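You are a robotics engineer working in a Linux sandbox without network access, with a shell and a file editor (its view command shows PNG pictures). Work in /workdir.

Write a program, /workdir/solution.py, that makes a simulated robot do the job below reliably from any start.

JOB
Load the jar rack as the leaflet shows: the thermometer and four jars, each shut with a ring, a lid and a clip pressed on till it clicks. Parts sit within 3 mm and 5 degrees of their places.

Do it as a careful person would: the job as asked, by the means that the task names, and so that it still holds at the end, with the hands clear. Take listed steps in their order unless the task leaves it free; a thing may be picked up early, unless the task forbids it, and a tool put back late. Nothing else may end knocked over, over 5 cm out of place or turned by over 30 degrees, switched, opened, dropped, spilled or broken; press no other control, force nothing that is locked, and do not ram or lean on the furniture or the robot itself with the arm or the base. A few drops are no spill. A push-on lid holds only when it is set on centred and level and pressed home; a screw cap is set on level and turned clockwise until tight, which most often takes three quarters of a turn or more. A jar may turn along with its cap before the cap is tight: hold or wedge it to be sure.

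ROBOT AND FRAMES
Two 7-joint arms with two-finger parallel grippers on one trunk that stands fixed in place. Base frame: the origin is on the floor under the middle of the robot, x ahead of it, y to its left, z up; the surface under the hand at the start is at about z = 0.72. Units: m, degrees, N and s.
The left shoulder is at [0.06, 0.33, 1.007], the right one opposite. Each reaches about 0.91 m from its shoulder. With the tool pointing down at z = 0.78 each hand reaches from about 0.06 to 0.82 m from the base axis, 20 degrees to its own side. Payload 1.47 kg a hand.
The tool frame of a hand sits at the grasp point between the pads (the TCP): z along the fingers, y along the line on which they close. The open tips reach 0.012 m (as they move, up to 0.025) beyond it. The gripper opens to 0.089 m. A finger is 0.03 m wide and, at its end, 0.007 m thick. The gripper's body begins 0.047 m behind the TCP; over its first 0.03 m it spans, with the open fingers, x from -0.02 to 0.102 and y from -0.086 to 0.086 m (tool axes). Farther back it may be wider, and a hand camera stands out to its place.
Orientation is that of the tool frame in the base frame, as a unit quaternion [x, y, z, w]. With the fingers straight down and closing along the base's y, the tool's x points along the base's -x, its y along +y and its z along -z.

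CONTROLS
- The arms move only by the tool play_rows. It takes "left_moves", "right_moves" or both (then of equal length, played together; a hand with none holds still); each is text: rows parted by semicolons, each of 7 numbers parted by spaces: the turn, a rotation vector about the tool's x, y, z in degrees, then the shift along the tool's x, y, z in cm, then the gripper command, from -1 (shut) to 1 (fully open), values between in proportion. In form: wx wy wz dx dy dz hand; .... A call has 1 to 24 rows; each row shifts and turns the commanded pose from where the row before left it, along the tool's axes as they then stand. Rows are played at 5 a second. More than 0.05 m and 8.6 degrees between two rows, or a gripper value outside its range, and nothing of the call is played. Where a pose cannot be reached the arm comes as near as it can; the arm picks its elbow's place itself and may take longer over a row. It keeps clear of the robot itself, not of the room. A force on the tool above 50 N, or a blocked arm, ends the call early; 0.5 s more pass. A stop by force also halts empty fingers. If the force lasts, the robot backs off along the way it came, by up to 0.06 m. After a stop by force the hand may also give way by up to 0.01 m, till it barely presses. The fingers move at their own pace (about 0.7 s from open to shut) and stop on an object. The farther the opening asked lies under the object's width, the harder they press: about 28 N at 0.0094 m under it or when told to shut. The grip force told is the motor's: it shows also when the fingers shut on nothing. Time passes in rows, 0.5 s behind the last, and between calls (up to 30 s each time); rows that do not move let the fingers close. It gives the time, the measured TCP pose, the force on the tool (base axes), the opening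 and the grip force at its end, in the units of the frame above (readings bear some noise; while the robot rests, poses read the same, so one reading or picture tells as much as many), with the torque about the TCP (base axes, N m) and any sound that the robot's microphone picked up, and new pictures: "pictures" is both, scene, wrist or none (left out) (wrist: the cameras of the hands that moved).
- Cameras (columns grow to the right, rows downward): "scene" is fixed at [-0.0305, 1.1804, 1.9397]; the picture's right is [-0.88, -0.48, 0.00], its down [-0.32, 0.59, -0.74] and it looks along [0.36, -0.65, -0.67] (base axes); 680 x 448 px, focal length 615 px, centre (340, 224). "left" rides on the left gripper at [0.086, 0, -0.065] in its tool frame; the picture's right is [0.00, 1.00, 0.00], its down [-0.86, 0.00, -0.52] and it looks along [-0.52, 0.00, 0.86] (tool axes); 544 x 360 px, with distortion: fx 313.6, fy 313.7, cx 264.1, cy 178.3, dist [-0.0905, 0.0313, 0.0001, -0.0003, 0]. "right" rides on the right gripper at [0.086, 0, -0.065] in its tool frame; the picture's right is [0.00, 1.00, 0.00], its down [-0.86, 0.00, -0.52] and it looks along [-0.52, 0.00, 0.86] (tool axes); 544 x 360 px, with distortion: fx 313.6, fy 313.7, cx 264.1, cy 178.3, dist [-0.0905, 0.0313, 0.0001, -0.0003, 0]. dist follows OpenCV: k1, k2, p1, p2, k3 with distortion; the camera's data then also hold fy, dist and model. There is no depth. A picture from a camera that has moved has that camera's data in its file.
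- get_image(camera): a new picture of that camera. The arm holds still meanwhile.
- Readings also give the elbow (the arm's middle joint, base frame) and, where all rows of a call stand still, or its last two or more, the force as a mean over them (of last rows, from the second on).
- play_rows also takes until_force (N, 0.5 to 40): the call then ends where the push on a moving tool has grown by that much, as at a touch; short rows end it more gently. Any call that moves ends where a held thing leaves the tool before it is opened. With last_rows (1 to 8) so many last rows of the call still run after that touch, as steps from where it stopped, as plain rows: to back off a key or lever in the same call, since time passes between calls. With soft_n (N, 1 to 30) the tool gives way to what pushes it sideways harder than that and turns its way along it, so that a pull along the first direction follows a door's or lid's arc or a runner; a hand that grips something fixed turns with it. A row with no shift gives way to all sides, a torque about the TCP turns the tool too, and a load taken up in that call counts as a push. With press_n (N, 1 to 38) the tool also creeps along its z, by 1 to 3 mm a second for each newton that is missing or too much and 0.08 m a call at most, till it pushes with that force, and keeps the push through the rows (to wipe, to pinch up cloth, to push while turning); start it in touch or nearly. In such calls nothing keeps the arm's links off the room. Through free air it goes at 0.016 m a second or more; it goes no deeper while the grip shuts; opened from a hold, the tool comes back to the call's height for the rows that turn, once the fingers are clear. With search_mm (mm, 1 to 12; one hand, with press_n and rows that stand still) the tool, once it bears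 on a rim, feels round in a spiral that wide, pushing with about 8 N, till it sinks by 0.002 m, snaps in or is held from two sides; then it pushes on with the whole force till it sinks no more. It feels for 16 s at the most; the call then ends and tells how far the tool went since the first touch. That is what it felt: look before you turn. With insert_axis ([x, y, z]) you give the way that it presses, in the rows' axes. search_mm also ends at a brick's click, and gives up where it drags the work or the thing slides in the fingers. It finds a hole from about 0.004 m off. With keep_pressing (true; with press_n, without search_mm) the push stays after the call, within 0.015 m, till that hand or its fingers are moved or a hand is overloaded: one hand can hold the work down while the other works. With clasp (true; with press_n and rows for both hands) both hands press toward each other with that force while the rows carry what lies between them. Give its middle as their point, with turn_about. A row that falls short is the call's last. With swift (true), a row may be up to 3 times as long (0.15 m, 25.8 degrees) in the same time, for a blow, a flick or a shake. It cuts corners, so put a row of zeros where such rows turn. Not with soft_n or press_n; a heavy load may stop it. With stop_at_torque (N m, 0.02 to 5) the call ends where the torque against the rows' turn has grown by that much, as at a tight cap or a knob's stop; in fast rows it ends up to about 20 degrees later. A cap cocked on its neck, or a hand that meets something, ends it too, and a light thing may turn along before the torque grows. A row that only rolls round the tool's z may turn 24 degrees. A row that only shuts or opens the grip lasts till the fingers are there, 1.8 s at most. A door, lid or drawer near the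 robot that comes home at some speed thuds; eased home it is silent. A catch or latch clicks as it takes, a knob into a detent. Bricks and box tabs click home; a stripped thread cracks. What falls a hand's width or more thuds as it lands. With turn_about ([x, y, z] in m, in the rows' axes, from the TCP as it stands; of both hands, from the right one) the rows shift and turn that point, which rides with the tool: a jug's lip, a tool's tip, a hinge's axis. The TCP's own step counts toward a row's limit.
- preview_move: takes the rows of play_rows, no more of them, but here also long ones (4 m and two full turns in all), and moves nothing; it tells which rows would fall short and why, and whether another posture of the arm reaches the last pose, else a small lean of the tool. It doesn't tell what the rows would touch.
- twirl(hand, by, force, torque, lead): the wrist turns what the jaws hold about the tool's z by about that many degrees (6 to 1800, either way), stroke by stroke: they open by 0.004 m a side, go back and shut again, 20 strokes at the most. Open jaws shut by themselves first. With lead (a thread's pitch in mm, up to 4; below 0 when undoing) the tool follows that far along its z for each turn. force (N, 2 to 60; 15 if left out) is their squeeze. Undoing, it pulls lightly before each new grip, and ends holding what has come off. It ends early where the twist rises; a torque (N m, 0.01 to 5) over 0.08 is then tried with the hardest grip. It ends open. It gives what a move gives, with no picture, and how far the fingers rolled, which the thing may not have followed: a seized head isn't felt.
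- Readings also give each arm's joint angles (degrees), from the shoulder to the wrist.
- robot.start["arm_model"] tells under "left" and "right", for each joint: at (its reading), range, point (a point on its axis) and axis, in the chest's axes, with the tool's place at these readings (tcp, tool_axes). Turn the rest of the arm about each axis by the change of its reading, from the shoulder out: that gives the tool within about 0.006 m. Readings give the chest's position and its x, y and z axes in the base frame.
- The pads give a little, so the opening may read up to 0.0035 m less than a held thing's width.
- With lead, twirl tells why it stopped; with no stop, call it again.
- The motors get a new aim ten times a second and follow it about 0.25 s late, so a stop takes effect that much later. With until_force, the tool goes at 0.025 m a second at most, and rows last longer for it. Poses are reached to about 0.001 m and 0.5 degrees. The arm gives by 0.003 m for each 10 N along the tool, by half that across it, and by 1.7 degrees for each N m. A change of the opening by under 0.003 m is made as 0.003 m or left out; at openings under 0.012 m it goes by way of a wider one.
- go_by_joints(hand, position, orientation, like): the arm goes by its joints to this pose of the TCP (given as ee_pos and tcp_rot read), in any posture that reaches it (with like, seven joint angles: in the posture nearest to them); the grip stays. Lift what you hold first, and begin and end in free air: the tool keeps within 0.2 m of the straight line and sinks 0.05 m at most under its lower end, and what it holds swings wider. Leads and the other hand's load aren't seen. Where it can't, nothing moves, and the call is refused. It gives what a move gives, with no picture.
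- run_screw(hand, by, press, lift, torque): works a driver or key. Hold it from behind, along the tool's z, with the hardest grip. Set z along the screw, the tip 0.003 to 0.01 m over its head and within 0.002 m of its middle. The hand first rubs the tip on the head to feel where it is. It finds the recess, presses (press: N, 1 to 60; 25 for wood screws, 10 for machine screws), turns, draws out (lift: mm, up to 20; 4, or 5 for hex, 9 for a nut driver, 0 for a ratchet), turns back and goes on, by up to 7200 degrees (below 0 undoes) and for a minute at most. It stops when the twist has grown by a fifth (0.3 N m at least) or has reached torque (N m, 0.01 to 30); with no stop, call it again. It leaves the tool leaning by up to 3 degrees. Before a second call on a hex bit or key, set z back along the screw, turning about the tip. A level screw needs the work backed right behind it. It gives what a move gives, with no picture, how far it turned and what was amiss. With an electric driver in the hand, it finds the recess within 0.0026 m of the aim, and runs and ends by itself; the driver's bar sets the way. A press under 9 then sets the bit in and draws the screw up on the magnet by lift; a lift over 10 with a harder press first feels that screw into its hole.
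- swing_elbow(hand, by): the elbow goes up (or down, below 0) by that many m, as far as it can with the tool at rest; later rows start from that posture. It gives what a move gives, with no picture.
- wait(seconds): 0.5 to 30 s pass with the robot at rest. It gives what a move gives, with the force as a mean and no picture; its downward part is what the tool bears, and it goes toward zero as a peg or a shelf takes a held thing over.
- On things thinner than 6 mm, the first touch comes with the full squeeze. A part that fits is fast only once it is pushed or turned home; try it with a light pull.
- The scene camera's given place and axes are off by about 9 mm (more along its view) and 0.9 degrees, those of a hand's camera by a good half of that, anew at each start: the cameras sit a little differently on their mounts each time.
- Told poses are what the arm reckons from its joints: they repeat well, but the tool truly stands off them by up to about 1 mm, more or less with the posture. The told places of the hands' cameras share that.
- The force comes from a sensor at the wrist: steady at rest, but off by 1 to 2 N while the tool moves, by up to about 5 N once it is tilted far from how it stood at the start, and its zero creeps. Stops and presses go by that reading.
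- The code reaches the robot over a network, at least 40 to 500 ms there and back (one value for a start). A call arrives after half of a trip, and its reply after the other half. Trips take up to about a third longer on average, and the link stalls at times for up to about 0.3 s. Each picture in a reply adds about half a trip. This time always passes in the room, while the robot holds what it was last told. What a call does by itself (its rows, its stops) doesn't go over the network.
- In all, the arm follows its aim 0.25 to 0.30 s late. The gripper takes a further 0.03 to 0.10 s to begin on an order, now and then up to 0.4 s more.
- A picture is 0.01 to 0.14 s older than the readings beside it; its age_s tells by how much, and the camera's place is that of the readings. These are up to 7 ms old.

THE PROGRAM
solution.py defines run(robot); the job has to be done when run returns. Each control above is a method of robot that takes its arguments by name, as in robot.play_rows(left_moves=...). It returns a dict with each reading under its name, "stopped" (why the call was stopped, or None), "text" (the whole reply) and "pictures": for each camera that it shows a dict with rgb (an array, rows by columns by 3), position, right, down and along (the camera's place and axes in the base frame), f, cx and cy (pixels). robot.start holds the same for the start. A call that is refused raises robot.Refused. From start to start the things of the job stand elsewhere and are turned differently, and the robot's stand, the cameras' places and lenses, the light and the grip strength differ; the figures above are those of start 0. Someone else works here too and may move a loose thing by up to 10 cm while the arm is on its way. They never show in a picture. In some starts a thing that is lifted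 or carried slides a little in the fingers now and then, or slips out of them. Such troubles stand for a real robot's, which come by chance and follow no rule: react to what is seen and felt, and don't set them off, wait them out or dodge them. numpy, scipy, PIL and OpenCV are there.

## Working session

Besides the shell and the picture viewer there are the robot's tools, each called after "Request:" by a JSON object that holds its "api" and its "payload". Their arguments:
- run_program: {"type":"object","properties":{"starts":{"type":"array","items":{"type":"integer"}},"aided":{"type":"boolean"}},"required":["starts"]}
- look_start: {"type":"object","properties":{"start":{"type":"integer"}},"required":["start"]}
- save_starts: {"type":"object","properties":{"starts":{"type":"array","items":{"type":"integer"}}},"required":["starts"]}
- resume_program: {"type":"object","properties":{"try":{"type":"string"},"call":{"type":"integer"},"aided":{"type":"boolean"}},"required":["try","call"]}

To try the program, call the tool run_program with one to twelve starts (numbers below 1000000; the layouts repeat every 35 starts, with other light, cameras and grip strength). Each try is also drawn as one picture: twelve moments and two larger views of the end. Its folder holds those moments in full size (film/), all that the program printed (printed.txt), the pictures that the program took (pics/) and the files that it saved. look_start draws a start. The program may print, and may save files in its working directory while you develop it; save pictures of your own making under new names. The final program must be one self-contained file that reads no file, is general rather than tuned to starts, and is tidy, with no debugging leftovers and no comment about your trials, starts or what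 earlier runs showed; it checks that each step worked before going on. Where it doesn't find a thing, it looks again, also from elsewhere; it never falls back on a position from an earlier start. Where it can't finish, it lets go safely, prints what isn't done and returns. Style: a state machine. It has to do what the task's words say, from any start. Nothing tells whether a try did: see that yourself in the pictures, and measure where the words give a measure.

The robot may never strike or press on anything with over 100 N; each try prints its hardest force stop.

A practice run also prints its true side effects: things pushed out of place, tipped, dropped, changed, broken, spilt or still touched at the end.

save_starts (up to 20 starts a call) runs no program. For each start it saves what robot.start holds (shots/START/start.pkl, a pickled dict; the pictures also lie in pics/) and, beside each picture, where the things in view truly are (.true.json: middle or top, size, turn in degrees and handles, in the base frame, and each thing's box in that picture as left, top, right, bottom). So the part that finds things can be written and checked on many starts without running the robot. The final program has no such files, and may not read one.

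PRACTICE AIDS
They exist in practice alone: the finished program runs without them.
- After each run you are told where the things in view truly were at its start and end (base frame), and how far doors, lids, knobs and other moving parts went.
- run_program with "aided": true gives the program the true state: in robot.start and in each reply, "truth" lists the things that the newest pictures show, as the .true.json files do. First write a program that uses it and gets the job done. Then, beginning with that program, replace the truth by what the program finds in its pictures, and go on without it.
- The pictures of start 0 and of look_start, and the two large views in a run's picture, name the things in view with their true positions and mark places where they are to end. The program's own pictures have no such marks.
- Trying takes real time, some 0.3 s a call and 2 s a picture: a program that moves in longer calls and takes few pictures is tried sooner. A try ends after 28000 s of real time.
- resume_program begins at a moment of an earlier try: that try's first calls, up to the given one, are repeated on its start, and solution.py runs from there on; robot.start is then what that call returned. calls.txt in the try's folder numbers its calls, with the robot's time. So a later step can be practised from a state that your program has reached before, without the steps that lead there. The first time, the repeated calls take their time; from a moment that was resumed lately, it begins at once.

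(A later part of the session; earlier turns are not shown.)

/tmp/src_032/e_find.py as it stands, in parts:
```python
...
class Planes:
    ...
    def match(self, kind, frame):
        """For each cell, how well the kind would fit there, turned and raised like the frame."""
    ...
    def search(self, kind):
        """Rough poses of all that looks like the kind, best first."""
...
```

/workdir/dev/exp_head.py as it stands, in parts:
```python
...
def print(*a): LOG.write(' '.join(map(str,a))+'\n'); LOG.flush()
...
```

Request:
{"api": "run_program", "payload": {"starts": [115,100,104,101,48,49,50,51,54,58,61,62]}}

```text
start 115: the program ran to its end; ended at 996 s after 452 calls; force stops 0; side effects: none; picture: runs/032_start115/film.png
truly, at the start (base frame, m): jar rack middle [0.679, 0.111, 0.751], turned -95.0 degrees; cherry jar middle [0.672, 0.465, 0.769], turned -90.0 degrees; rubber sealing ring middle [0.587, 0.475, 0.74], turned -90.0 degrees; glass jar lid middle [0.63, -0.072, 0.737], turned -90.0 degrees; cherry jar middle [0.672, 0.38, 0.769], turned -90.0 degrees; rubber sealing ring middle [0.587, 0.412, 0.74], turned -90.0 degrees; glass jar lid middle [0.541, -0.121, 0.736], turned -117.0 degrees; cherry jar middle [0.757, 0.465, 0.769], turned -90.0 degrees; rubber sealing ring middle [0.587, 0.349, 0.74], turned -90.0 degrees; glass jar lid middle [0.72, -0.072, 0.737], turned -90.0 degrees; cherry jar middle [0.757, 0.38, 0.769], turned -90.0 degrees; rubber sealing ring middle [0.587, 0.286, 0.74], turned -90.0 degrees; glass jar lid middle [0.654, -0.184, 0.737], turned 156.0 degrees; preserving thermometer middle [0.742, 0.29, 0.798], turned -90.0 degrees; spring clip middle [0.55, -0.206, 0.735], turned -162.0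 degrees; spring clip middle [0.81, -0.16, 0.734], turned 168.0 degrees
truly, at the end (base frame, m): jar rack middle [0.679, 0.111, 0.751], turned -95.0 degrees; cherry jar middle [0.718, 0.064, 0.769], turned -119.0 degrees; rubber sealing ring middle [0.634, 0.072, 0.8], turned -2.0 degrees; glass jar lid middle [0.717, 0.064, 0.81], turned -74.0 degrees; cherry jar middle [0.634, 0.071, 0.769], turned -15.0 degrees; glass jar lid middle [0.726, 0.149, 0.81], turned 27.0 degrees; cherry jar middle [0.726, 0.149, 0.769], turned -123.0 degrees; rubber sealing ring middle [0.717, 0.065, 0.8], turned 23.0 degrees; glass jar lid middle [0.641, 0.157, 0.81], turned -94.0 degrees; cherry jar middle [0.641, 0.157, 0.769], turned -128.0 degrees; rubber sealing ring middle [0.726, 0.149, 0.8], turned 29.0 degrees; glass jar lid middle [0.634, 0.072, 0.81], turned -71.0 degrees; preserving thermometer middle [0.679, 0.111, 0.798], turned -105.0 degrees; spring clip middle [0.718, 0.064, 0.81], turned 86.0 degrees; spring clip middle [0.634, 0.071, 0.81], turned 85.0 degrees; spring clip middle [0.641, 0.157, 0.81], turned 86.0 degrees
Trouble: the fingers did not close on the jar.
The rack is loaded.

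start 100: the program ran to its end; ended at 1066 s after 453 calls; force stops 0; side effects: none; picture: runs/032_start100/film.png
truly, at the start (base frame, m): jar rack middle [0.671, -0.073, 0.751], turned 94.0 degrees; cherry jar middle [0.672, -0.44, 0.769], turned -172.0 degrees; rubber sealing ring middle [0.763, -0.425, 0.74], turned 90.0 degrees; glass jar lid middle [0.723, 0.122, 0.737], turned 90.0 degrees; cherry jar middle [0.688, -0.283, 0.769], turned -91.0 degrees; rubber sealing ring middle [0.763, -0.362, 0.74], turned 90.0 degrees; glass jar lid middle [0.844, 0.242, 0.728], turned -94.0 degrees; cherry jar middle [0.557, -0.425, 0.769], turned 116.0 degrees; rubber sealing ring middle [0.763, -0.299, 0.74], turned 90.0 degrees; glass jar lid middle [0.633, 0.122, 0.737], turned 90.0 degrees; cherry jar middle [0.605, -0.334, 0.769], turned 24.0 degrees; rubber sealing ring middle [0.763, -0.236, 0.74], turned 90.0 degrees; glass jar lid middle [0.538, 0.35, 0.733], turned -55.0 degrees; preserving thermometer middle [0.608, -0.24, 0.798], turned 90.0 degrees; spring clip middle [0.771, 0.204, 0.735], turned 57.0 degrees; spring clip middle [0.597, 0.245, 0.735], turned -173.0 degrees
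truly, at the end (base frame, m): jar rack middle [0.671, -0.073, 0.751], turned 94.0 degrees; cherry jar middle [0.713, -0.028, 0.769], turned -138.0 degrees; rubber sealing ring middle [0.633, -0.118, 0.8], turned -16.0 degrees; glass jar lid middle [0.631, -0.119, 0.81], turned 62.0 degrees; cherry jar middle [0.627, -0.033, 0.769], turned 170.0 degrees; rubber sealing ring middle [0.717, -0.114, 0.8], turned 116.0 degrees; glass jar lid middle [0.627, -0.033, 0.81], turned -111.0 degrees; cherry jar middle [0.718, -0.114, 0.769], turned 151.0 degrees; rubber sealing ring middle [0.627, -0.033, 0.8], turned 68.0 degrees; glass jar lid middle [0.718, -0.114, 0.81], turned 66.0 degrees; cherry jar middle [0.632, -0.119, 0.769], turned -50.0 degrees; rubber sealing ring middle [0.713, -0.028, 0.8], turned 79.0 degrees; glass jar lid middle [0.714, -0.028, 0.81], turned 138.0 degrees; preserving thermometer middle [0.672, -0.074, 0.798], turned 95.0 degrees; spring clip middle [0.627, -0.033, 0.81], turned 94.0 degrees; spring clip middle [0.632, -0.119, 0.81], turned 93.0 degrees
The rack is loaded.

start 104: the program ran to its end; ended at 1040 s after 504 calls; force stops 0; side effects: none; picture: runs/032_start104/film.png
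truly, at the start (base frame, m): jar rack middle [0.601, 0.163, 0.751], turned 12.0 degrees; cherry jar middle [0.626, 0.516, 0.769], turned -90.0 degrees; rubber sealing ring middle [0.541, 0.525, 0.74], turned -90.0 degrees; glass jar lid middle [0.577, -0.022, 0.737], turned -90.0 degrees; cherry jar middle [0.626, 0.431, 0.769], turned -90.0 degrees; rubber sealing ring middle [0.541, 0.462, 0.74], turned -90.0 degrees; glass jar lid middle [0.456, -0.216, 0.728], turned 104.0 degrees; cherry jar middle [0.749, 0.505, 0.769], turned 92.0 degrees; rubber sealing ring middle [0.542, 0.399, 0.74], turned -90.0 degrees; glass jar lid middle [0.667, -0.022, 0.737], turned -90.0 degrees; cherry jar middle [0.711, 0.431, 0.769], turned -90.0 degrees; rubber sealing ring middle [0.542, 0.336, 0.74], turned -90.0 degrees; glass jar lid middle [0.667, -0.107, 0.737], turned -90.0 degrees; preserving thermometer middle [0.697, 0.341, 0.798], turned -90.0 degrees; spring clip middle [0.502, -0.119, 0.735], turned -48.0 degrees; spring clip middle [0.598, -0.195, 0.753], turned -90.0 degrees
truly, at the end (base frame, m): jar rack middle [0.601, 0.163, 0.751], turned 12.0 degrees; cherry jar middle [0.568, 0.113, 0.769], turned -124.0 degrees; rubber sealing ring middle [0.568, 0.113, 0.8], turned -149.0 degrees; glass jar lid middle [0.548, 0.195, 0.81], turned -77.0 degrees; cherry jar middle [0.634, 0.213, 0.769], turned -130.0 degrees; rubber sealing ring middle [0.548, 0.195, 0.8], turned -125.0 degrees; glass jar lid middle [0.567, 0.113, 0.81], turned 120.0 degrees; cherry jar middle [0.651, 0.129, 0.769], turned -179.0 degrees; rubber sealing ring middle [0.634, 0.213, 0.8], turned -115.0 degrees; glass jar lid middle [0.652, 0.13, 0.81], turned -84.0 degrees; cherry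 jar middle [0.549, 0.195, 0.769], turned -119.0 degrees; glass jar lid middle [0.634, 0.213, 0.81], turned -72.0 degrees; preserving thermometer middle [0.601, 0.164, 0.798], turned -152.0 degrees; spring clip middle [0.549, 0.195, 0.81], turned -78.0 degrees; spring clip middle [0.568, 0.113, 0.81], turned 103.0 degrees; spring clip middle [0.634, 0.213, 0.81], turned -76.0 degrees
Trouble: the jar slipped out of the fingers.
The rack is loaded.

start 101: the program ran to its end; ended at 1277 s after 625 calls; force stops 0; side effects: none; picture: runs/032_start101/film.png
truly, at the start (base frame, m): jar rack middle [0.584, 0.06, 0.751], turned -102.0 degrees; cherry jar middle [0.622, 0.415, 0.769], turned -90.0 degrees; rubber sealing ring middle [0.537, 0.425, 0.74], turned -90.0 degrees; glass jar lid middle [0.577, -0.122, 0.737], turned -90.0 degrees; cherry jar middle [0.61, 0.333, 0.769], turned 101.0 degrees; rubber sealing ring middle [0.537, 0.362, 0.74], turned -90.0 degrees; glass jar lid middle [0.547, -0.216, 0.737], turned -79.0 degrees; cherry jar middle [0.813, 0.458, 0.745], turned -88.0 degrees; rubber sealing ring middle [0.537, 0.299, 0.74], turned -90.0 degrees; glass jar lid middle [0.709, -0.12, 0.737], turned 88.0 degrees; cherry jar middle [0.717, 0.373, 0.769], turned -1.0 degrees; rubber sealing ring middle [0.537, 0.236, 0.74], turned -90.0 degrees; glass jar lid middle [0.667, -0.207, 0.737], turned -90.0 degrees; preserving thermometer middle [0.692, 0.24, 0.798], turned -90.0 degrees; spring clip middle [0.448, -0.252, 0.726], turned 47.0 degrees; spring clip middle [0.526, -0.345, 0.735], turned 166.0 degrees
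truly, at the end (base frame, m): jar rack middle [0.584, 0.06, 0.751], turned -102.0 degrees; cherry jar middle [0.533, 0.029, 0.769], turned -99.0 degrees; rubber sealing ring middle [0.552, 0.112, 0.8], turned -72.0 degrees; glass jar lid middle [0.634, 0.092, 0.81], turned -178.0 degrees; cherry jar middle [0.635, 0.093, 0.769], turned 88.0 degrees; rubber sealing ring middle [0.634, 0.092, 0.8], turned -113.0 degrees; glass jar lid middle [0.533, 0.029, 0.81], turned 45.0 degrees; cherry jar middle [0.552, 0.111, 0.769], turned 138.0 degrees; rubber sealing ring middle [0.618, 0.01, 0.8], turned -112.0 degrees; glass jar lid middle [0.552, 0.111, 0.81], turned 11.0 degrees; cherry jar middle [0.618, 0.009, 0.769], turned -16.0 degrees; rubber sealing ring middle [0.532, 0.029, 0.8], turned -104.0 degrees; glass jar lid middle [0.618, 0.009, 0.81], turned 39.0 degrees; preserving thermometer middle [0.584, 0.06, 0.798], turned 129.0 degrees; spring clip middle [0.618, 0.009, 0.81], turned 78.0 degrees; spring clip middle [0.635, 0.093, 0.81], turned 78.0 degrees
Trouble: the jar did not go home.
Trouble: the ring slipped out of the fingers.
Trouble: no light grip on the ring.
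Trouble: the ring slipped out of the fingers.
Trouble: the clip does not lie as it should.
The rack is loaded.

start 48: the program ran to its end; ended at 1291 s after 495 calls; force stops 0; side effects: none; picture: runs/032_start48/film.png
truly, at the start (base frame, m): jar rack middle [0.659, 0.069, 0.751], turned -85.0 degrees; cherry jar middle [0.624, 0.419, 0.769], turned -90.0 degrees; rubber sealing ring middle [0.539, 0.429, 0.74], turned -90.0 degrees; glass jar lid middle [0.577, -0.122, 0.737], turned -90.0 degrees; cherry jar middle [0.628, 0.285, 0.769], turned 3.0 degrees; rubber sealing ring middle [0.538, 0.366, 0.74], turned -90.0 degrees; glass jar lid middle [0.499, -0.196, 0.737], turned -131.0 degrees; cherry jar middle [0.742, 0.422, 0.769], turned 52.0 degrees; rubber sealing ring middle [0.538, 0.303, 0.74], turned -90.0 degrees; glass jar lid middle [0.667, -0.122, 0.737], turned -90.0 degrees; cherry jar middle [0.727, 0.297, 0.769], turned -77.0 degrees; rubber sealing ring middle [0.538, 0.24, 0.74], turned -90.0 degrees; glass jar lid middle [0.758, -0.332, 0.734], turned -93.0 degrees; preserving thermometer middle [0.693, 0.243, 0.798], turned -90.0 degrees; spring clip middle [0.483, -0.324, 0.732], turned -132.0 degrees; spring clip middle [0.661, -0.224, 0.735], turned -35.0 degrees
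truly, at the end (base frame, m): jar rack middle [0.659, 0.069, 0.751], turned -85.0 degrees; cherry jar middle [0.699, 0.116, 0.769], turned 45.0 degrees; rubber sealing ring middle [0.62, 0.022, 0.8], turned -155.0 degrees; glass jar lid middle [0.705, 0.029, 0.81], turned -70.0 degrees; cherry jar middle [0.706, 0.029, 0.769], turned -21.0 degrees; rubber sealing ring middle [0.614, 0.109, 0.8], turned -146.0 degrees; glass jar lid middle [0.699, 0.116, 0.81], turned -99.0 degrees; cherry jar middle [0.62, 0.022, 0.769], turned 11.0 degrees; glass jar lid middle [0.614, 0.11, 0.81], turned -77.0 degrees; cherry jar middle [0.613, 0.109, 0.769], turned -128.0 degrees; glass jar lid middle [0.619, 0.022, 0.81], turned -56.0 degrees; preserving thermometer middle [0.659, 0.069, 0.798], turned -10.0 degrees; spring clip middle [0.613, 0.109, 0.81], turned 95.0 degrees; spring clip middle [0.62, 0.022, 0.81], turned 95.0 degrees; spring clip middle [0.706, 0.029, 0.81], turned 94.0 degrees; spring clip middle [0.699, 0.116, 0.81], turned 94.0 degrees
Trouble: the clip does not lie as it should.
Trouble: the clip is not where it was.
Trouble: the clip does not lie as it should.
Trouble: the lid is not to be seen on its seat.
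The rack is loaded.

start 49: the program ran to its end; ended at 1006 s after 486 calls; force stops 0; side effects: none; picture: runs/032_start49/film.png
truly, at the start (base frame, m): jar rack middle [0.534, 0.055, 0.751], turned -99.0 degrees; cherry jar middle [0.666, 0.438, 0.769], turned -30.0 degrees; rubber sealing ring middle [0.548, 0.43, 0.74], turned -91.0 degrees; glass jar lid middle [0.577, -0.122, 0.737], turned -90.0 degrees; cherry jar middle [0.631, 0.333, 0.769], turned -91.0 degrees; rubber sealing ring middle [0.547, 0.367, 0.74], turned -91.0 degrees; glass jar lid middle [0.5, -0.207, 0.737], turned -56.0 degrees; cherry jar middle [0.748, 0.41, 0.769], turned 164.0 degrees; rubber sealing ring middle [0.545, 0.304, 0.74], turned -91.0 degrees; glass jar lid middle [0.667, -0.122, 0.737], turned -90.0 degrees; cherry jar middle [0.711, 0.302, 0.769], turned 21.0 degrees; rubber sealing ring middle [0.544, 0.241, 0.74], turned -91.0 degrees; glass jar lid middle [0.641, -0.206, 0.737], turned 165.0 degrees; preserving thermometer middle [0.699, 0.242, 0.798], turned -91.0 degrees; spring clip middle [0.5, -0.273, 0.735], turned -127.0 degrees; spring clip middle [0.561, -0.353, 0.733], turned -16.0 degrees
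truly, at the end (base frame, m): jar rack middle [0.534, 0.055, 0.751], turned -99.0 degrees; cherry jar middle [0.5, 0.105, 0.769], turned 56.0 degrees; rubber sealing ring middle [0.584, 0.09, 0.8], turned -9.0 degrees; glass jar lid middle [0.5, 0.104, 0.81], turned 107.0 degrees; cherry jar middle [0.584, 0.09, 0.769], turned 21.0 degrees; rubber sealing ring middle [0.5, 0.105, 0.8], turned -6.0 degrees; glass jar lid middle [0.584, 0.09, 0.81], turned -172.0 degrees; cherry jar middle [0.485, 0.018, 0.769], turned 129.0 degrees; rubber sealing ring middle [0.485, 0.019, 0.8], turned 6.0 degrees; glass jar lid middle [0.484, 0.019, 0.81], turned 109.0 degrees; cherry jar middle [0.57, 0.004, 0.769], turned 116.0 degrees; rubber sealing ring middle [0.57, 0.005, 0.8], turned -4.0 degrees; glass jar lid middle [0.571, 0.004, 0.81], turned 5.0 degrees; preserving thermometer middle [0.533, 0.055, 0.798], turned 20.0 degrees; spring clip middle [0.57, 0.004, 0.81], turned 80.0 degrees; spring clip middle [0.485, 0.018, 0.81], turned 80.0 degrees
Trouble: the fingers met something on their way down to the lid.
Trouble: the clip did not click.
The rack is loaded.

start 50: the program ran to its end; ended at 2168 s after 837 calls; force stops 0; side effects: none; picture: runs/032_start50/film.png
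truly, at the start (base frame, m): jar rack middle [0.708, 0.062, 0.751], turned -94.0 degrees; cherry jar middle [0.67, 0.417, 0.769], turned -90.0 degrees; rubber sealing ring middle [0.585, 0.427, 0.74], turned -90.0 degrees; glass jar lid middle [0.602, -0.118, 0.737], turned -179.0 degrees; cherry jar middle [0.67, 0.332, 0.769], turned -90.0 degrees; rubber sealing ring middle [0.585, 0.364, 0.74], turned -90.0 degrees; glass jar lid middle [0.582, -0.207, 0.737], turned 179.0 degrees; cherry jar middle [0.755, 0.417, 0.769], turned -90.0 degrees; rubber sealing ring middle [0.585, 0.301, 0.74], turned -90.0 degrees; glass jar lid middle [0.717, -0.122, 0.737], turned -90.0 degrees; cherry jar middle [0.778, 0.317, 0.769], turned -104.0 degrees; rubber sealing ring middle [0.585, 0.238, 0.74], turned -90.0 degrees; glass jar lid middle [0.772, -0.194, 0.737], turned 14.0 degrees; preserving thermometer middle [0.74, 0.242, 0.798], turned -90.0 degrees; spring clip middle [0.61, -0.258, 0.75], turned -173.0 degrees; spring clip middle [0.536, -0.373, 0.726], turned -21.0 degrees
truly, at the end (base frame, m): jar rack middle [0.708, 0.062, 0.751], turned -94.0 degrees; cherry jar middle [0.67, 0.109, 0.769], turned -23.0 degrees; rubber sealing ring middle [0.755, 0.102, 0.8], turned 2.0 degrees; glass jar lid middle [0.602, -0.118, 0.737], turned -179.0 degrees; cherry jar middle [0.755, 0.101, 0.769], turned -120.0 degrees; rubber sealing ring middle [0.663, 0.023, 0.8], turned 65.0 degrees; glass jar lid middle [0.582, -0.207, 0.737], turned 179.0 degrees; cherry jar middle [0.748, 0.016, 0.769], turned -110.0 degrees; rubber sealing ring middle [0.714, 0.093, 0.772], turned 170.0 degrees; glass jar lid middle [0.717, -0.122, 0.737], turned -90.0 degrees; cherry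 jar middle [0.663, 0.023, 0.769], turned -136.0 degrees; rubber sealing ring middle [0.748, 0.016, 0.8], turned 25.0 degrees; glass jar lid middle [0.772, -0.194, 0.737], turned 14.0 degrees; preserving thermometer middle [0.74, 0.242, 0.798], turned -90.0 degrees; spring clip middle [0.61, -0.258, 0.75], turned -173.0 degrees; spring clip middle [0.536, -0.373, 0.726], turned -21.0 degrees
Trouble: the jar slipped out of the fingers.
Trouble: the ring slipped out of the fingers.
Trouble: a move was out of reach.
Trouble: the ring slipped out of the fingers.
Not done: ring, lid, clip, thermometer.

start 51: the program ran to its end; ended at 1174 s after 565 calls; force stops 0; side effects: none; picture: runs/032_start51/film.png
truly, at the start (base frame, m): jar rack middle [0.694, 0.092, 0.751], turned -91.0 degrees; cherry jar middle [0.672, 0.465, 0.769], turned -90.0 degrees; rubber sealing ring middle [0.587, 0.475, 0.74], turned -90.0 degrees; glass jar lid middle [0.627, -0.072, 0.737], turned -90.0 degrees; cherry jar middle [0.674, 0.319, 0.769], turned -138.0 degrees; rubber sealing ring middle [0.587, 0.412, 0.74], turned -90.0 degrees; glass jar lid middle [0.627, -0.157, 0.737], turned -90.0 degrees; cherry jar middle [0.757, 0.465, 0.769], turned -90.0 degrees; rubber sealing ring middle [0.587, 0.349, 0.74], turned -90.0 degrees; glass jar lid middle [0.732, -0.071, 0.737], turned -109.0 degrees; cherry jar middle [0.757, 0.38, 0.769], turned -90.0 degrees; rubber sealing ring middle [0.587, 0.286, 0.74], turned -90.0 degrees; glass jar lid middle [0.787, -0.171, 0.737], turned 38.0 degrees; preserving thermometer middle [0.742, 0.29, 0.798], turned -90.0 degrees; spring clip middle [0.53, -0.11, 0.735], turned -21.0 degrees; spring clip middle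 [0.648, -0.245, 0.753], turned -90.0 degrees
truly, at the end (base frame, m): jar rack middle [0.694, 0.092, 0.751], turned -91.0 degrees; glass jar lid middle [0.737, 0.048, 0.81], turned -63.0 degrees; cherry jar middle [0.651, 0.05, 0.769], turned 97.0 degrees; rubber sealing ring middle [0.738, 0.134, 0.8], turned -10.0 degrees; glass jar lid middle [0.737, 0.134, 0.81], turned -58.0 degrees; cherry jar middle [0.738, 0.134, 0.769], turned -121.0 degrees; rubber sealing ring middle [0.653, 0.136, 0.8], turned 145.0 degrees; glass jar lid middle [0.652, 0.051, 0.81], turned -104.0 degrees; cherry jar middle [0.652, 0.136, 0.769], turned -128.0 degrees; rubber sealing ring middle [0.652, 0.05, 0.8], turned 149.0 degrees; glass jar lid middle [0.654, 0.136, 0.81], turned 78.0 degrees; preserving thermometer middle [0.693, 0.092, 0.798], turned -92.0 degrees; spring clip middle [0.651, 0.05, 0.81], turned -91.0 degrees; spring clip middle [0.738, 0.134, 0.81], turned 89.0 degrees; spring clip middle [0.737, 0.048, 0.81], turned -91.0 degrees; spring clip middle [0.652, 0.136, 0.81], turned -91.0 degrees
Trouble: the ring slipped out of the fingers.
Trouble: the ring slipped out of the fingers.
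Trouble: the clip slipped out of the fingers.
The rack is loaded.

start 54: the program ran to its end; ended at 1365 s after 605 calls; force stops 0; side effects: none; picture: runs/032_start54/film.png
truly, at the start (base frame, m): jar rack middle [0.697, 0.056, 0.751], turned 89.0 degrees; cherry jar middle [0.678, 0.442, 0.769], turned 83.0 degrees; rubber sealing ring middle [0.594, 0.421, 0.74], turned -90.0 degrees; glass jar lid middle [0.627, -0.122, 0.737], turned -90.0 degrees; cherry jar middle [0.685, 0.255, 0.769], turned 179.0 degrees; rubber sealing ring middle [0.594, 0.358, 0.74], turned -90.0 degrees; glass jar lid middle [0.627, -0.207, 0.737], turned -90.0 degrees; cherry jar middle [0.793, 0.417, 0.769], turned -24.0 degrees; rubber sealing ring middle [0.594, 0.295, 0.74], turned -90.0 degrees; glass jar lid middle [0.782, -0.12, 0.737], turned -75.0 degrees; cherry jar middle [0.785, 0.296, 0.769], turned -67.0 degrees; rubber sealing ring middle [0.594, 0.232, 0.74], turned -90.0 degrees; glass jar lid middle [0.702, -0.205, 0.737], turned 25.0 degrees; preserving thermometer middle [0.749, 0.236, 0.798], turned -90.0 degrees; spring clip middle [0.543, -0.184, 0.737], turned -102.0 degrees; spring clip middle [0.634, -0.352, 0.733], turned 8.0 degrees
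truly, at the end (base frame, m): jar rack middle [0.697, 0.056, 0.751], turned 89.0 degrees; cherry jar middle [0.742, 0.099, 0.769], turned 51.0 degrees; rubber sealing ring middle [0.656, 0.1, 0.8], turned -121.0 degrees; glass jar lid middle [0.741, 0.012, 0.81], turned -86.0 degrees; cherry jar middle [0.654, 0.015, 0.769], turned 87.0 degrees; rubber sealing ring middle [0.654, 0.015, 0.8], turned 28.0 degrees; glass jar lid middle [0.741, 0.099, 0.81], turned -61.0 degrees; cherry jar middle [0.74, 0.012, 0.769], turned -60.0 degrees; glass jar lid middle [0.655, 0.101, 0.81], turned -63.0 degrees; cherry jar middle [0.656, 0.101, 0.769], turned -41.0 degrees; rubber sealing ring middle [0.742, 0.099, 0.8], turned 85.0 degrees; glass jar lid middle [0.654, 0.015, 0.81], turned 43.0 degrees; preserving thermometer middle [0.697, 0.056, 0.798], turned -106.0 degrees; spring clip middle [0.742, 0.099, 0.81], turned 88.0 degrees; spring clip middle [0.74, 0.012, 0.81], turned 89.0 degrees; spring clip middle [0.654, 0.015, 0.81], turned 88.0 degrees
Trouble: the ring slipped out of the fingers.
Trouble: the clip slipped out of the fingers.
Trouble: the clip slipped out of the fingers.
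Trouble: the clip does not lie as it should.
Trouble: the lid is not to be seen on its seat.
Trouble: the clip slipped out of the fingers.
The rack is loaded.

start 58: the program ran to its end; ended at 955 s after 448 calls; force stops 0; side effects: none; picture: runs/032_start58/film.png
truly, at the start (base frame, m): jar rack middle [0.72, 0.1, 0.751], turned -88.0 degrees; cherry jar middle [0.684, 0.46, 0.769], turned 10.0 degrees; rubber sealing ring middle [0.599, 0.482, 0.74], turned -93.0 degrees; glass jar lid middle [0.627, -0.072, 0.737], turned -90.0 degrees; cherry jar middle [0.755, 0.347, 0.769], turned 54.0 degrees; rubber sealing ring middle [0.596, 0.419, 0.74], turned -93.0 degrees; glass jar lid middle [0.627, -0.157, 0.737], turned -90.0 degrees; cherry jar middle [0.803, 0.486, 0.769], turned 145.0 degrees; rubber sealing ring middle [0.593, 0.356, 0.74], turned -93.0 degrees; glass jar lid middle [0.717, -0.072, 0.737], turned -90.0 degrees; cherry jar middle [0.67, 0.307, 0.769], turned 1.0 degrees; rubber sealing ring middle [0.589, 0.293, 0.74], turned -93.0 degrees; glass jar lid middle [0.813, -0.311, 0.733], turned -71.0 degrees; preserving thermometer middle [0.744, 0.289, 0.798], turned -93.0 degrees; spring clip middle [0.501, -0.208, 0.726], turned 27.0 degrees; spring clip middle [0.804, -0.152, 0.733], turned 125.0 degrees
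truly, at the end (base frame, m): jar rack middle [0.72, 0.1, 0.751], turned -88.0 degrees; cherry jar middle [0.762, 0.144, 0.769], turned -7.0 degrees; rubber sealing ring middle [0.763, 0.143, 0.8], turned 11.0 degrees; glass jar lid middle [0.765, 0.058, 0.81], turned -88.0 degrees; cherry jar middle [0.676, 0.141, 0.769], turned 115.0 degrees; rubber sealing ring middle [0.678, 0.055, 0.8], turned 7.0 degrees; glass jar lid middle [0.761, 0.143, 0.81], turned -59.0 degrees; cherry jar middle [0.765, 0.058, 0.769], turned 100.0 degrees; rubber sealing ring middle [0.677, 0.141, 0.8], turned 176.0 degrees; glass jar lid middle [0.678, 0.055, 0.81], turned -84.0 degrees; cherry jar middle [0.679, 0.055, 0.769], turned -20.0 degrees; rubber sealing ring middle [0.764, 0.058, 0.8], turned 117.0 degrees; glass jar lid middle [0.677, 0.141, 0.81], turned -19.0 degrees; preserving thermometer middle [0.72, 0.101, 0.798], turned -107.0 degrees; spring clip middle [0.762, 0.144, 0.81], turned 90.0 degrees; spring clip middle [0.676, 0.141, 0.81], turned 92.0 degrees
The rack is loaded.

start 61: the program ran to its end; ended at 1077 s after 480 calls; force stops 0; side effects: none; picture: runs/032_start61/film.png
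truly, at the start (base frame, m): jar rack middle [0.635, 0.062, 0.751], turned -83.0 degrees; cherry jar middle [0.622, 0.415, 0.769], turned -90.0 degrees; rubber sealing ring middle [0.537, 0.425, 0.74], turned -90.0 degrees; glass jar lid middle [0.577, -0.122, 0.737], turned -90.0 degrees; cherry jar middle [0.641, 0.301, 0.769], turned 104.0 degrees; rubber sealing ring middle [0.537, 0.362, 0.74], turned -90.0 degrees; glass jar lid middle [0.485, -0.175, 0.735], turned 167.0 degrees; cherry jar middle [0.727, 0.431, 0.769], turned -177.0 degrees; rubber sealing ring middle [0.537, 0.299, 0.74], turned -90.0 degrees; glass jar lid middle [0.667, -0.122, 0.737], turned -90.0 degrees; cherry jar middle [0.727, 0.341, 0.769], turned -169.0 degrees; rubber sealing ring middle [0.537, 0.236, 0.74], turned -90.0 degrees; glass jar lid middle [0.731, -0.202, 0.737], turned -178.0 degrees; preserving thermometer middle [0.692, 0.24, 0.798], turned -90.0 degrees; spring clip middle [0.467, -0.263, 0.726], turned 92.0 degrees; spring clip middle [0.751, -0.289, 0.737], turned 90.0 degrees
truly, at the end (base frame, m): jar rack middle [0.635, 0.062, 0.751], turned -83.0 degrees; cherry jar middle [0.588, 0.098, 0.769], turned -10.0 degrees; rubber sealing ring middle [0.599, 0.014, 0.8], turned -1.0 degrees; glass jar lid middle [0.683, 0.025, 0.81], turned -68.0 degrees; cherry jar middle [0.684, 0.026, 0.769], turned 85.0 degrees; rubber sealing ring middle [0.672, 0.111, 0.8], turned -50.0 degrees; glass jar lid middle [0.587, 0.098, 0.81], turned -4.0 degrees; cherry jar middle [0.598, 0.014, 0.769], turned 130.0 degrees; rubber sealing ring middle [0.587, 0.099, 0.8], turned -8.0 degrees; glass jar lid middle [0.598, 0.014, 0.81], turned 97.0 degrees; cherry jar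 middle [0.673, 0.111, 0.769], turned -61.0 degrees; glass jar lid middle [0.672, 0.111, 0.81], turned -151.0 degrees; preserving thermometer middle [0.636, 0.062, 0.798], turned 24.0 degrees; spring clip middle [0.673, 0.111, 0.81], turned 97.0 degrees; spring clip middle [0.598, 0.015, 0.81], turned 98.0 degrees; spring clip middle [0.588, 0.098, 0.81], turned 99.0 degrees
The rack is loaded.

start 62: the program ran to its end; ended at 1005 s after 452 calls; force stops 0; side effects: none; picture: runs/032_start62/film.png
truly, at the start (base frame, m): jar rack middle [0.587, 0.061, 0.751], turned -171.0 degrees; cherry jar middle [0.681, 0.417, 0.769], turned -94.0 degrees; rubber sealing ring middle [0.597, 0.433, 0.74], turned -94.0 degrees; glass jar lid middle [0.627, -0.122, 0.737], turned -90.0 degrees; cherry jar middle [0.662, 0.267, 0.769], turned -84.0 degrees; rubber sealing ring middle [0.593, 0.37, 0.74], turned -94.0 degrees; glass jar lid middle [0.606, -0.232, 0.737], turned 120.0 degrees; cherry jar middle [0.794, 0.38, 0.769], turned -6.0 degrees; rubber sealing ring middle [0.589, 0.307, 0.74], turned -94.0 degrees; glass jar lid middle [0.717, -0.122, 0.737], turned -90.0 degrees; cherry jar middle [0.788, 0.31, 0.769], turned 173.0 degrees; rubber sealing ring middle [0.584, 0.244, 0.74], turned -94.0 degrees; glass jar lid middle [0.56, -0.352, 0.735], turned 165.0 degrees; preserving thermometer middle [0.739, 0.238, 0.798], turned -94.0 degrees; spring clip middle [0.457, -0.238, 0.726], turned 147.0 degrees; spring clip middle [0.806, -0.219, 0.734], turned 88.0 degrees
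truly, at the end (base frame, m): jar rack middle [0.587, 0.061, 0.751], turned -171.0 degrees; cherry jar middle [0.624, 0.11, 0.769], turned 92.0 degrees; rubber sealing ring middle [0.624, 0.11, 0.8], turned -74.0 degrees; glass jar lid middle [0.552, 0.01, 0.81], turned 115.0 degrees; cherry jar middle [0.637, 0.025, 0.769], turned -3.0 degrees; rubber sealing ring middle [0.553, 0.011, 0.8], turned -123.0 degrees; glass jar lid middle [0.638, 0.024, 0.81], turned 146.0 degrees; cherry jar middle [0.537, 0.098, 0.769], turned 108.0 degrees; rubber sealing ring middle [0.537, 0.098, 0.8], turned -134.0 degrees; glass jar lid middle [0.624, 0.11, 0.81], turned -69.0 degrees; cherry jar middle [0.552, 0.011, 0.769], turned -40.0 degrees; glass jar lid middle [0.536, 0.098, 0.81], turned -160.0 degrees; preserving thermometer middle [0.587, 0.06, 0.798], turned -78.0 degrees; spring clip middle [0.552, 0.011, 0.81], turned 99.0 degrees; spring clip middle [0.537, 0.098, 0.81], turned 99.0 degrees; spring clip middle [0.637, 0.025, 0.81], turned 99.0 degrees
Trouble: the lid slipped out of the fingers.
Trouble: the thermometer slipped out of the fingers.
The rack is loaded.
```

```bash
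cd /workdir; grep -n "TROUBLE\|^SURVEY\|^COMB" runs/032_start50/log.txt | head -40
```

```text
1:SURVEY #0 t=0 cpu=0
95:  TROUBLE the jar slipped out of the fingers
129:COMB #105 t=281 cpu=88
207:  TROUBLE the ring slipped out of the fingers
244:  TROUBLE a move was out of reach
251:  TROUBLE the ring slipped out of the fingers
313:COMB #261 t=610 cpu=123
331:SURVEY #277 t=646 cpu=130
353:COMB #290 t=674 cpu=166
431:SURVEY #369 t=895 cpu=197
453:COMB #383 t=926 cpu=233
531:SURVEY #461 t=1146 cpu=262
554:COMB #476 t=1179 cpu=292
632:SURVEY #555 t=1402 cpu=319
654:COMB #569 t=1432 cpu=350
733:SURVEY #649 t=1657 cpu=378
755:COMB #663 t=1688 cpu=409
834:SURVEY #743 t=1913 cpu=435
856:COMB #757 t=1943 cpu=464
934:SURVEY #836 t=2161 cpu=490
```

View /workdir/runs/032_start50/film.png

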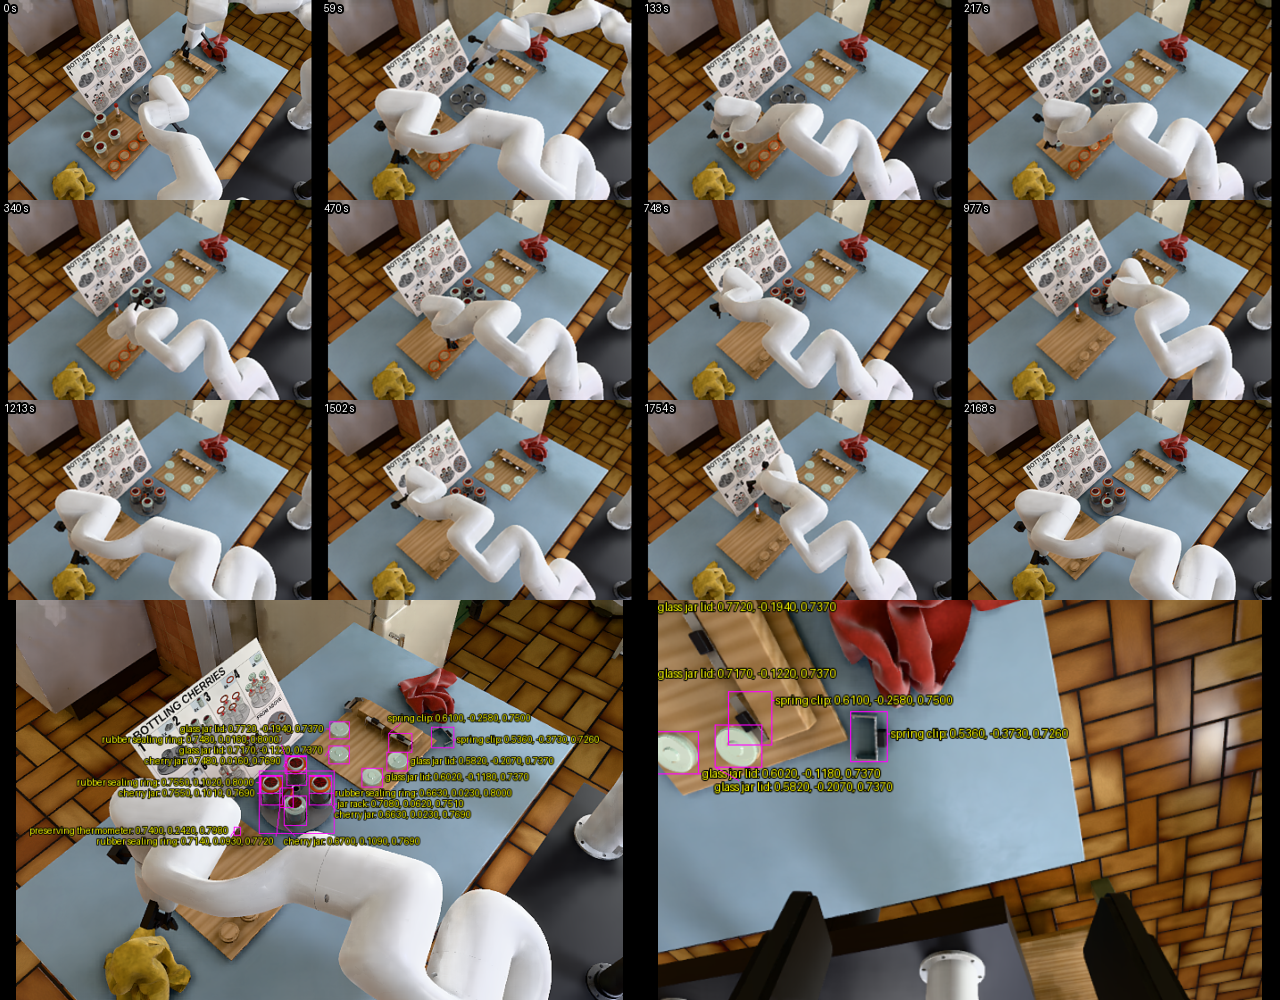

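```bash
cd /workdir; cat > dev/ll <<'E'
#!/bin/bash
# ll RUN fromline toline : compact log by line numbers
sed -n "$2,$3p" /workdir/runs/$1/log.txt | grep -v ^CHOOSE | sed -E 's/ cpu=[0-9]+| t=[0-9]+//g; s/stopped in row [0-9]+ \(\w+ hand\): /!/; s/play_rows //; s/the force on the tool changed?/touch/; s/narrow //; s/ +/ /g; s/\[ /[/g; s/ \]/]/g' | cut -c1-${4:-160}
E
chmod +x dev/ll; dev/ll 032_start50 190 275 220
```

```text
 ring 0.65 (748.5 16.2 800.5) t0.0
 ring 0.72 (748.0 16.4 798.1) t4.3
 MOVE ring 0.76 (585.6 426.3 740.5) t0.0 left hold 0 14>14 seat 2 [754.9 100.9 800.5] t0 held [-12. 0. 20.]
GRASP #163
 #165 look left [6 29 -23 101 24 64 -146]
 ring 0.73 (585.1 425.7 740.5) t0.0
 #168 [582.1 420.3 763.6] F [-0.5 -0.3 0.2] gap 74.0/74.00 0.00N 
 left -0.3 
 #169 [582.4 420.3 764.1] F [-0.4 -0.3 0.4] gap 53.6/52.00 3.90N 
 #171 [582.4 420.3 764.1] F [-0.6 -0.3 0.2] gap 53.6/53.10 0.40N 
CARRY #172
 #174 look left [42 47 -36 72 31 56 -16]
 ring 0.03 (725.7 100.8 872.5) t0.2
 ring 0.03 (727.2 99.5 864.8) t26.6
 ring 0.04 (721.9 101.6 873.2) t94.6
 load [-12. 0. 20.] change [0. 0. 0.] [0. 0. 0.]
 TROUBLE the ring slipped out of the fingers
RECOVER #174
INSPECT #177
 #179 look left [44 49 -30 66 18 58 -50]
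 #181 look left [39 50 -43 70 43 62 30]
INSPECT #181
 #183 look left [29 34 -48 95 28 63 -27]
 #185 look left [38 20 -39 111 2 53 -90]
 find_parts ring 0.67 (585.4 425.9 740.5) t0.0
INSPECT #185
 #187 look left [22 24 -34 111 18 50 -112]
 #189 look left [4 36 -35 97 48 73 -71]
 find_parts ring 0.69 (585.2 426.1 740.5) t0.0
 refit ring 0.69 (585.2 426.1 740.5) t0.0
 MOVE ring 0.71 (585.5 300.3 740.5) t0.0 left hold 0 14>14 seat 2 [754.9 100.9 800.5] t0 held [-12. 0. 20.]
GRASP #189
 #191 look left [16 28 -19 103 21 63 -147]
 ring 0.39 (587.8 302.7 740.5) t0.0
 #194 [583.5 298.1 763.8] F [-0.4 -0.5 0.3] gap 74.0/74.00 0.10N 
 left 0.3 
 #195 [583.4 298.3 763.9] F [-0.8 0.3 0.5] gap 54.0/52.00 4.40N 
 #197 [583.4 298.4 763.9] F [-0.6 -0.2 0.5] gap 54.0/53.27 0.50N 
CARRY #198
 #200 look left [42 47 -37 72 32 56 -17]
 ring 0.27 (722.2 103.0 871.9) t2.5
 ring 0.65 (724.0 102.6 872.7) t14.4
 ring 0.65 (723.8 102.6 872.5) t14.2
 load [-14.8 -0.2 20.4] change [-2.8 -0.2 0.4] [0.5 14.2 0.1]
 rack 0.53 (708.2 62.0 720.0) t0.0 y85.3
 jar 0.74 (754.7 101.2 769.0) t0.0
 #201 [755.1 98.9 893.2] F [-0.2 -0.2 -0.2] gap 53.6/53.27 0.10N left hand out of reach, approached as far as the arm can: row 2 (row 2: the arm is stretch
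 #204 go_by_joints [559.5 158.7 1074.6] F [-0.4 -0.1 0.1] gap 53.6/0.00 0.10N 
 #205 [725.7 109.2 930.7] F [0.1 -0.4 0.] gap 53.6/53.27 0.10N left hand out of reach, approached as far as the arm can: row 9 (row 9: the arm is stretch
 TROUBLE a move was out of reach
RECOVER #206
 #207 look left [18 41 1 58 0 81 -1]
 ring 0.01 (675.7 125.6 943.4) t2.0
 ring 0.02 (665.5 128.8 959.7) t5.0
 ring 0.04 (677.3 124.5 950.6) t115.0
 load [-14.8 -0.2 20.4] change [0. 0. 0.] [0. 0. 0.]
 TROUBLE the ring slipped out of the fingers
RECOVER #207
INSPECT #210
 #212 look left [17 31 -6 90 12 47 41]
 #214 look left [25 43 1 69 -14 62 -5]
INSPECT #214
 #216 look left [7 23 -4 99 2 56 1]
 #218 look left [14 12 4 121 -24 42 -36]
 MOVE ring 0.69 (585.2 426.1 740.5) t0.0 left hold 0 14>14 seat 2 [754.7 101.2 800.5] t0 held [-12. 0. 20.]
GRASP #218
 #220 look left [-22 27 8 104 9 58 -131]
 ring 0.75 (585.0 425.8 740.5) t0.0
 #223 [582.7 419.2 764.] F [-0.3 -0.2 0.5] gap 73.6/74.00 0.00N 
 left 0.3 
 #224 [582.7 419.2 764.2] F [-0.3 -0.3 0.7] gap 54.0/52.00 5.60N 
 #226 [582.7 419.2 764.2] F [-0.4 -0.2 0.5] gap 54.0/53.66 1.00N 
CARRY #227
 #229 look left [23 41 -6 74 5 51 -4]
 ring 0.62 (724.4 101.1 872.0) t0.3
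 ring 0.61 (724.4 101.2 872.0) t0.3
 ring 0.61 (724.1 101.2 871.6) t0.2
 load [-12.5 -0.1 20.2] change [-0.5 -0.1 0.3] [0.2 0.3 0.]
```

```bash
cd /workdir; python - <<'E'
import re,glob,collections
rows=[]
for f in sorted(glob.glob('runs/02[15]_*/log.txt')+glob.glob('runs/03*/log.txt')):
    cur=None; state=None
    for l in open(f):
        m=re.match(r'([A-Z_]+) #(\d+)',l)
        if m: state=m.group(1)
        if l.startswith('  MOVE'):
            cur=None
            if 'MOVE ring' in l:
                cur=dict(run=f[5:17],z=re.search(r'\(\S+ \S+ (\S+)\)',l).group(1),lean=re.search(r'hold \d (\S+)',l).group(1),held=[round(float(x)) for x in re.search(r'held \[(.*)\]',l).group(1).split()][::2],F=None,ch='',out='ok',n=0); rows.append(cur)
        elif cur is not None:
            m=re.search(r'gap (\S+)/(\S+) (\S+)N',l)
            if m and state=='GRASP' and float(m.group(2))<60: cur['F']=float(m.group(3)); cur['n']+=1; cur['gap']=m.group(1)
            if m and state=='PUT' and 'Fp' not in cur: cur['Fp']=m.group(3)
            if l.startswith('    load') and not cur['ch']: cur['ch']=[round(float(x)) for x in re.findall(r'-?\d+\.\d*',l.split('change')[1])]
            if 'TROUBLE' in l and cur['out']=='ok': cur['out']=l.strip()[8:40]
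print(len(rows))
for r in rows:
    if r['out']!='ok' or (r['ch'] and max(map(abs,r['ch']))>2): print(*r.values())
c=collections.Counter((r['lean'].split('>')[0],tuple(r['held'])) for r in rows); b=collections.Counter((r['lean'].split('>')[0],tuple(r['held'])) for r in rows if 'slip' in r['out'])
print([(k,b[k],v) for k,v in sorted(c.items())])
c=collections.Counter(r['F'] for r in rows); b=collections.Counter(r['F'] for r in rows if 'slip' in r['out'])
print([(k,b[k],v) for k,v in sorted(c.items(),key=lambda x:x[0] or 0)])
E
```

```text
150
021_start35/ 740.5 7>7 [0, 20] 0.5  the ring is not to be seen in th 2 53.6
021_start47/ 740.5 7>7 [0, 20] 1.0  the ring is not to be seen in th 2 54.0
025_start43/ 740.5 -7>-7 [0, 20] 0.9 [0, 0, 0, 0, 0, 0] the ring slipped out of the fing 2 53.6
025_start59/ 740.5 21>21 [-12, 20] 0.6 [0, 0, 0, 0, 0, 0] the ring slipped out of the fing 2 53.9
031_start75/ 740.5 14>14 [-12, 20] None  the ring is not where it was 0
031_start75/ 740.5 7>7 [0, 20] None  the ring is not where it was 0
031_start75/ 740.5 7>7 [0, 20] 0.1  the ring is not where it was 1 88.7
031_start75/ 740.5 7>7 [0, 20] None  the ring is not where it was 0
031_start80/ 740.5 7>7 [0, 20] None  the ring is not where it was 0
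031_start80/ 740.5 7>7 [0, 20] None  the ring is not where it was 0
031_start80/ 740.5 7>7 [-4, 20] None  no light grip on the ring 0
031_start80/ 740.5 7>7 [4, 20] None  the ring is not where it was 0
031_start80/ 740.1 -5>7 [0, 20] 0.8 [0, 0, 0, 0, 0, 0] the ring slipped out of the fing 3 53.6
031_start80/ 740.5 7>7 [0, 20] 0.6 [0, 0, 0, 0, 0, 0] the ring slipped out of the fing 2 53.6
032_start101 740.5 0>0 [0, 20] 0.9 [0, 0, 0, 0, 0, 0] the ring slipped out of the fing 1 51.9
032_start101 740.5 0>0 [0, 20] 1.8  no light grip on the ring 1 52.4
032_start101 740.5 0>0 [0, 20] 0.7 [0, 0, 0, 0, 0, 0] the ring slipped out of the fing 3 53.2
032_start50/ 740.5 14>14 [-12, 20] 0.4 [0, 0, 0, 0, 0, 0] the ring slipped out of the fing 2 53.6
032_start50/ 740.5 14>14 [-12, 20] 0.5 [-3, 0, 0, 0, 14, 0] a move was out of reach 2 54.0
032_start51/ 740.5 0>0 [0, 20] 0.3 [0, 0, 0, 0, 0, 0] the ring slipped out of the fing 2 52.5
032_start51/ 740.5 0>0 [0, 20] 0.6 [0, 0, 0, 0, 0, 0] the ring slipped out of the fing 2 52.5
032_start51/ 740.5 0>0 [0, 20] 0.3 [-3, 1, 3, 3, 2, 0] ok 1 52.5 0.40
032_start54/ 740.5 0>0 [0, 20] 0.4 [0, 0, 0, 0, 0, 0] the ring slipped out of the fing 2 53.2
[(('-13', (4, 20)), 0, 1), (('-14', (12, 20)), 0, 1), (('-5', (0, 20)), 1, 1), (('-7', (0, 20)), 1, 6), (('0', (0, 20)), 5, 81), (('14', (-12, 20)), 1, 11), (('21', (-12, 20)), 1, 10), (('28', (-12, 20)), 0, 2), (('7', (-8, 20)), 0, 1), (('7', (-4, 20)), 0, 2), (('7', (0, 20)), 1, 32), (('7', (4, 20)), 0, 2)]
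[(None, 0, 7), (0.1, 0, 1), (0.3, 1, 22), (0.4, 2, 19), (0.5, 0, 21), (0.6, 3, 19), (0.7, 1, 20), (0.8, 1, 20), (0.9, 2, 12), (1.0, 0, 8), (1.8, 0, 1)]
```

```bash
cd /workdir; for s in 115 101 48 49 54; do echo "== $s"; grep -n "TROUBLE" runs/032_start$s/log.txt | tr '\n' ';'; echo; done; n=$(grep -n "did not close" runs/032_start115/log.txt | cut -d: -f1); dev/ll 032_start115 $((n-9)) $((n+12))
```

```text
== 115
115:  TROUBLE the fingers did not close on the jar;
== 101
185:  TROUBLE the jar did not go home;269:  TROUBLE the ring slipped out of the fingers;343:  TROUBLE no light grip on the ring;372:  TROUBLE the ring slipped out of the fingers;674:  TROUBLE the clip does not lie as it should;
== 48
400:  TROUBLE the clip does not lie as it should;481:  TROUBLE the clip is not where it was;526:  TROUBLE the clip does not lie as it should;602:  TROUBLE the lid is not to be seen on its seat;
== 49
281:  TROUBLE the fingers met something on their way down to the lid;469:  TROUBLE the clip did not click;
== 54
233:  TROUBLE the ring slipped out of the fingers;510:  TROUBLE the clip slipped out of the fingers;533:  TROUBLE the clip slipped out of the fingers;586:  TROUBLE the clip does not lie as it should;665:  TROUBLE the lid is not to be seen on its seat;704:  TROUBLE the clip slipped out of the fingers;
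 jar 0.50 (633.6 70.4 769.0) t0.0
 jar 0.52 (633.9 70.8 768.1) t1.2
 MOVE jar 0.61 (757.4 378.8 769.0) t0.0 left hold 0 10>10 seat 3 [639.6 156.1 769.] t0 held [-4.8 0. 45.]
GRASP #86
 #88 look left [0 42 -5 72 0 56 19]
 jar 0.59 (757.7 379.5 769.0) t0.0
 #91 [754.2 378.1 814.5] F [0.4 0. 0.] gap 74.0/74.00 0.10N 
 left -0.5 
 TROUBLE the fingers did not close on the jar
RECOVER #92
INSPECT #95
 #97 look left [-2 37 -10 81 13 50 50]
 #99 look left [-8 36 12 84 -12 48 -59]
 find_parts jar 0.70 (725.0 472.9 769.0) t0.0
INSPECT #99
 #101 look left [-10 35 2 87 -11 46 -39]
 #103 look left [-15 40 -3 78 16 55 11]
 find_parts jar 0.70 (725.0 473.4 769.0) t0.0
 refit jar 0.70 (725.0 473.4 769.0) t0.0
```

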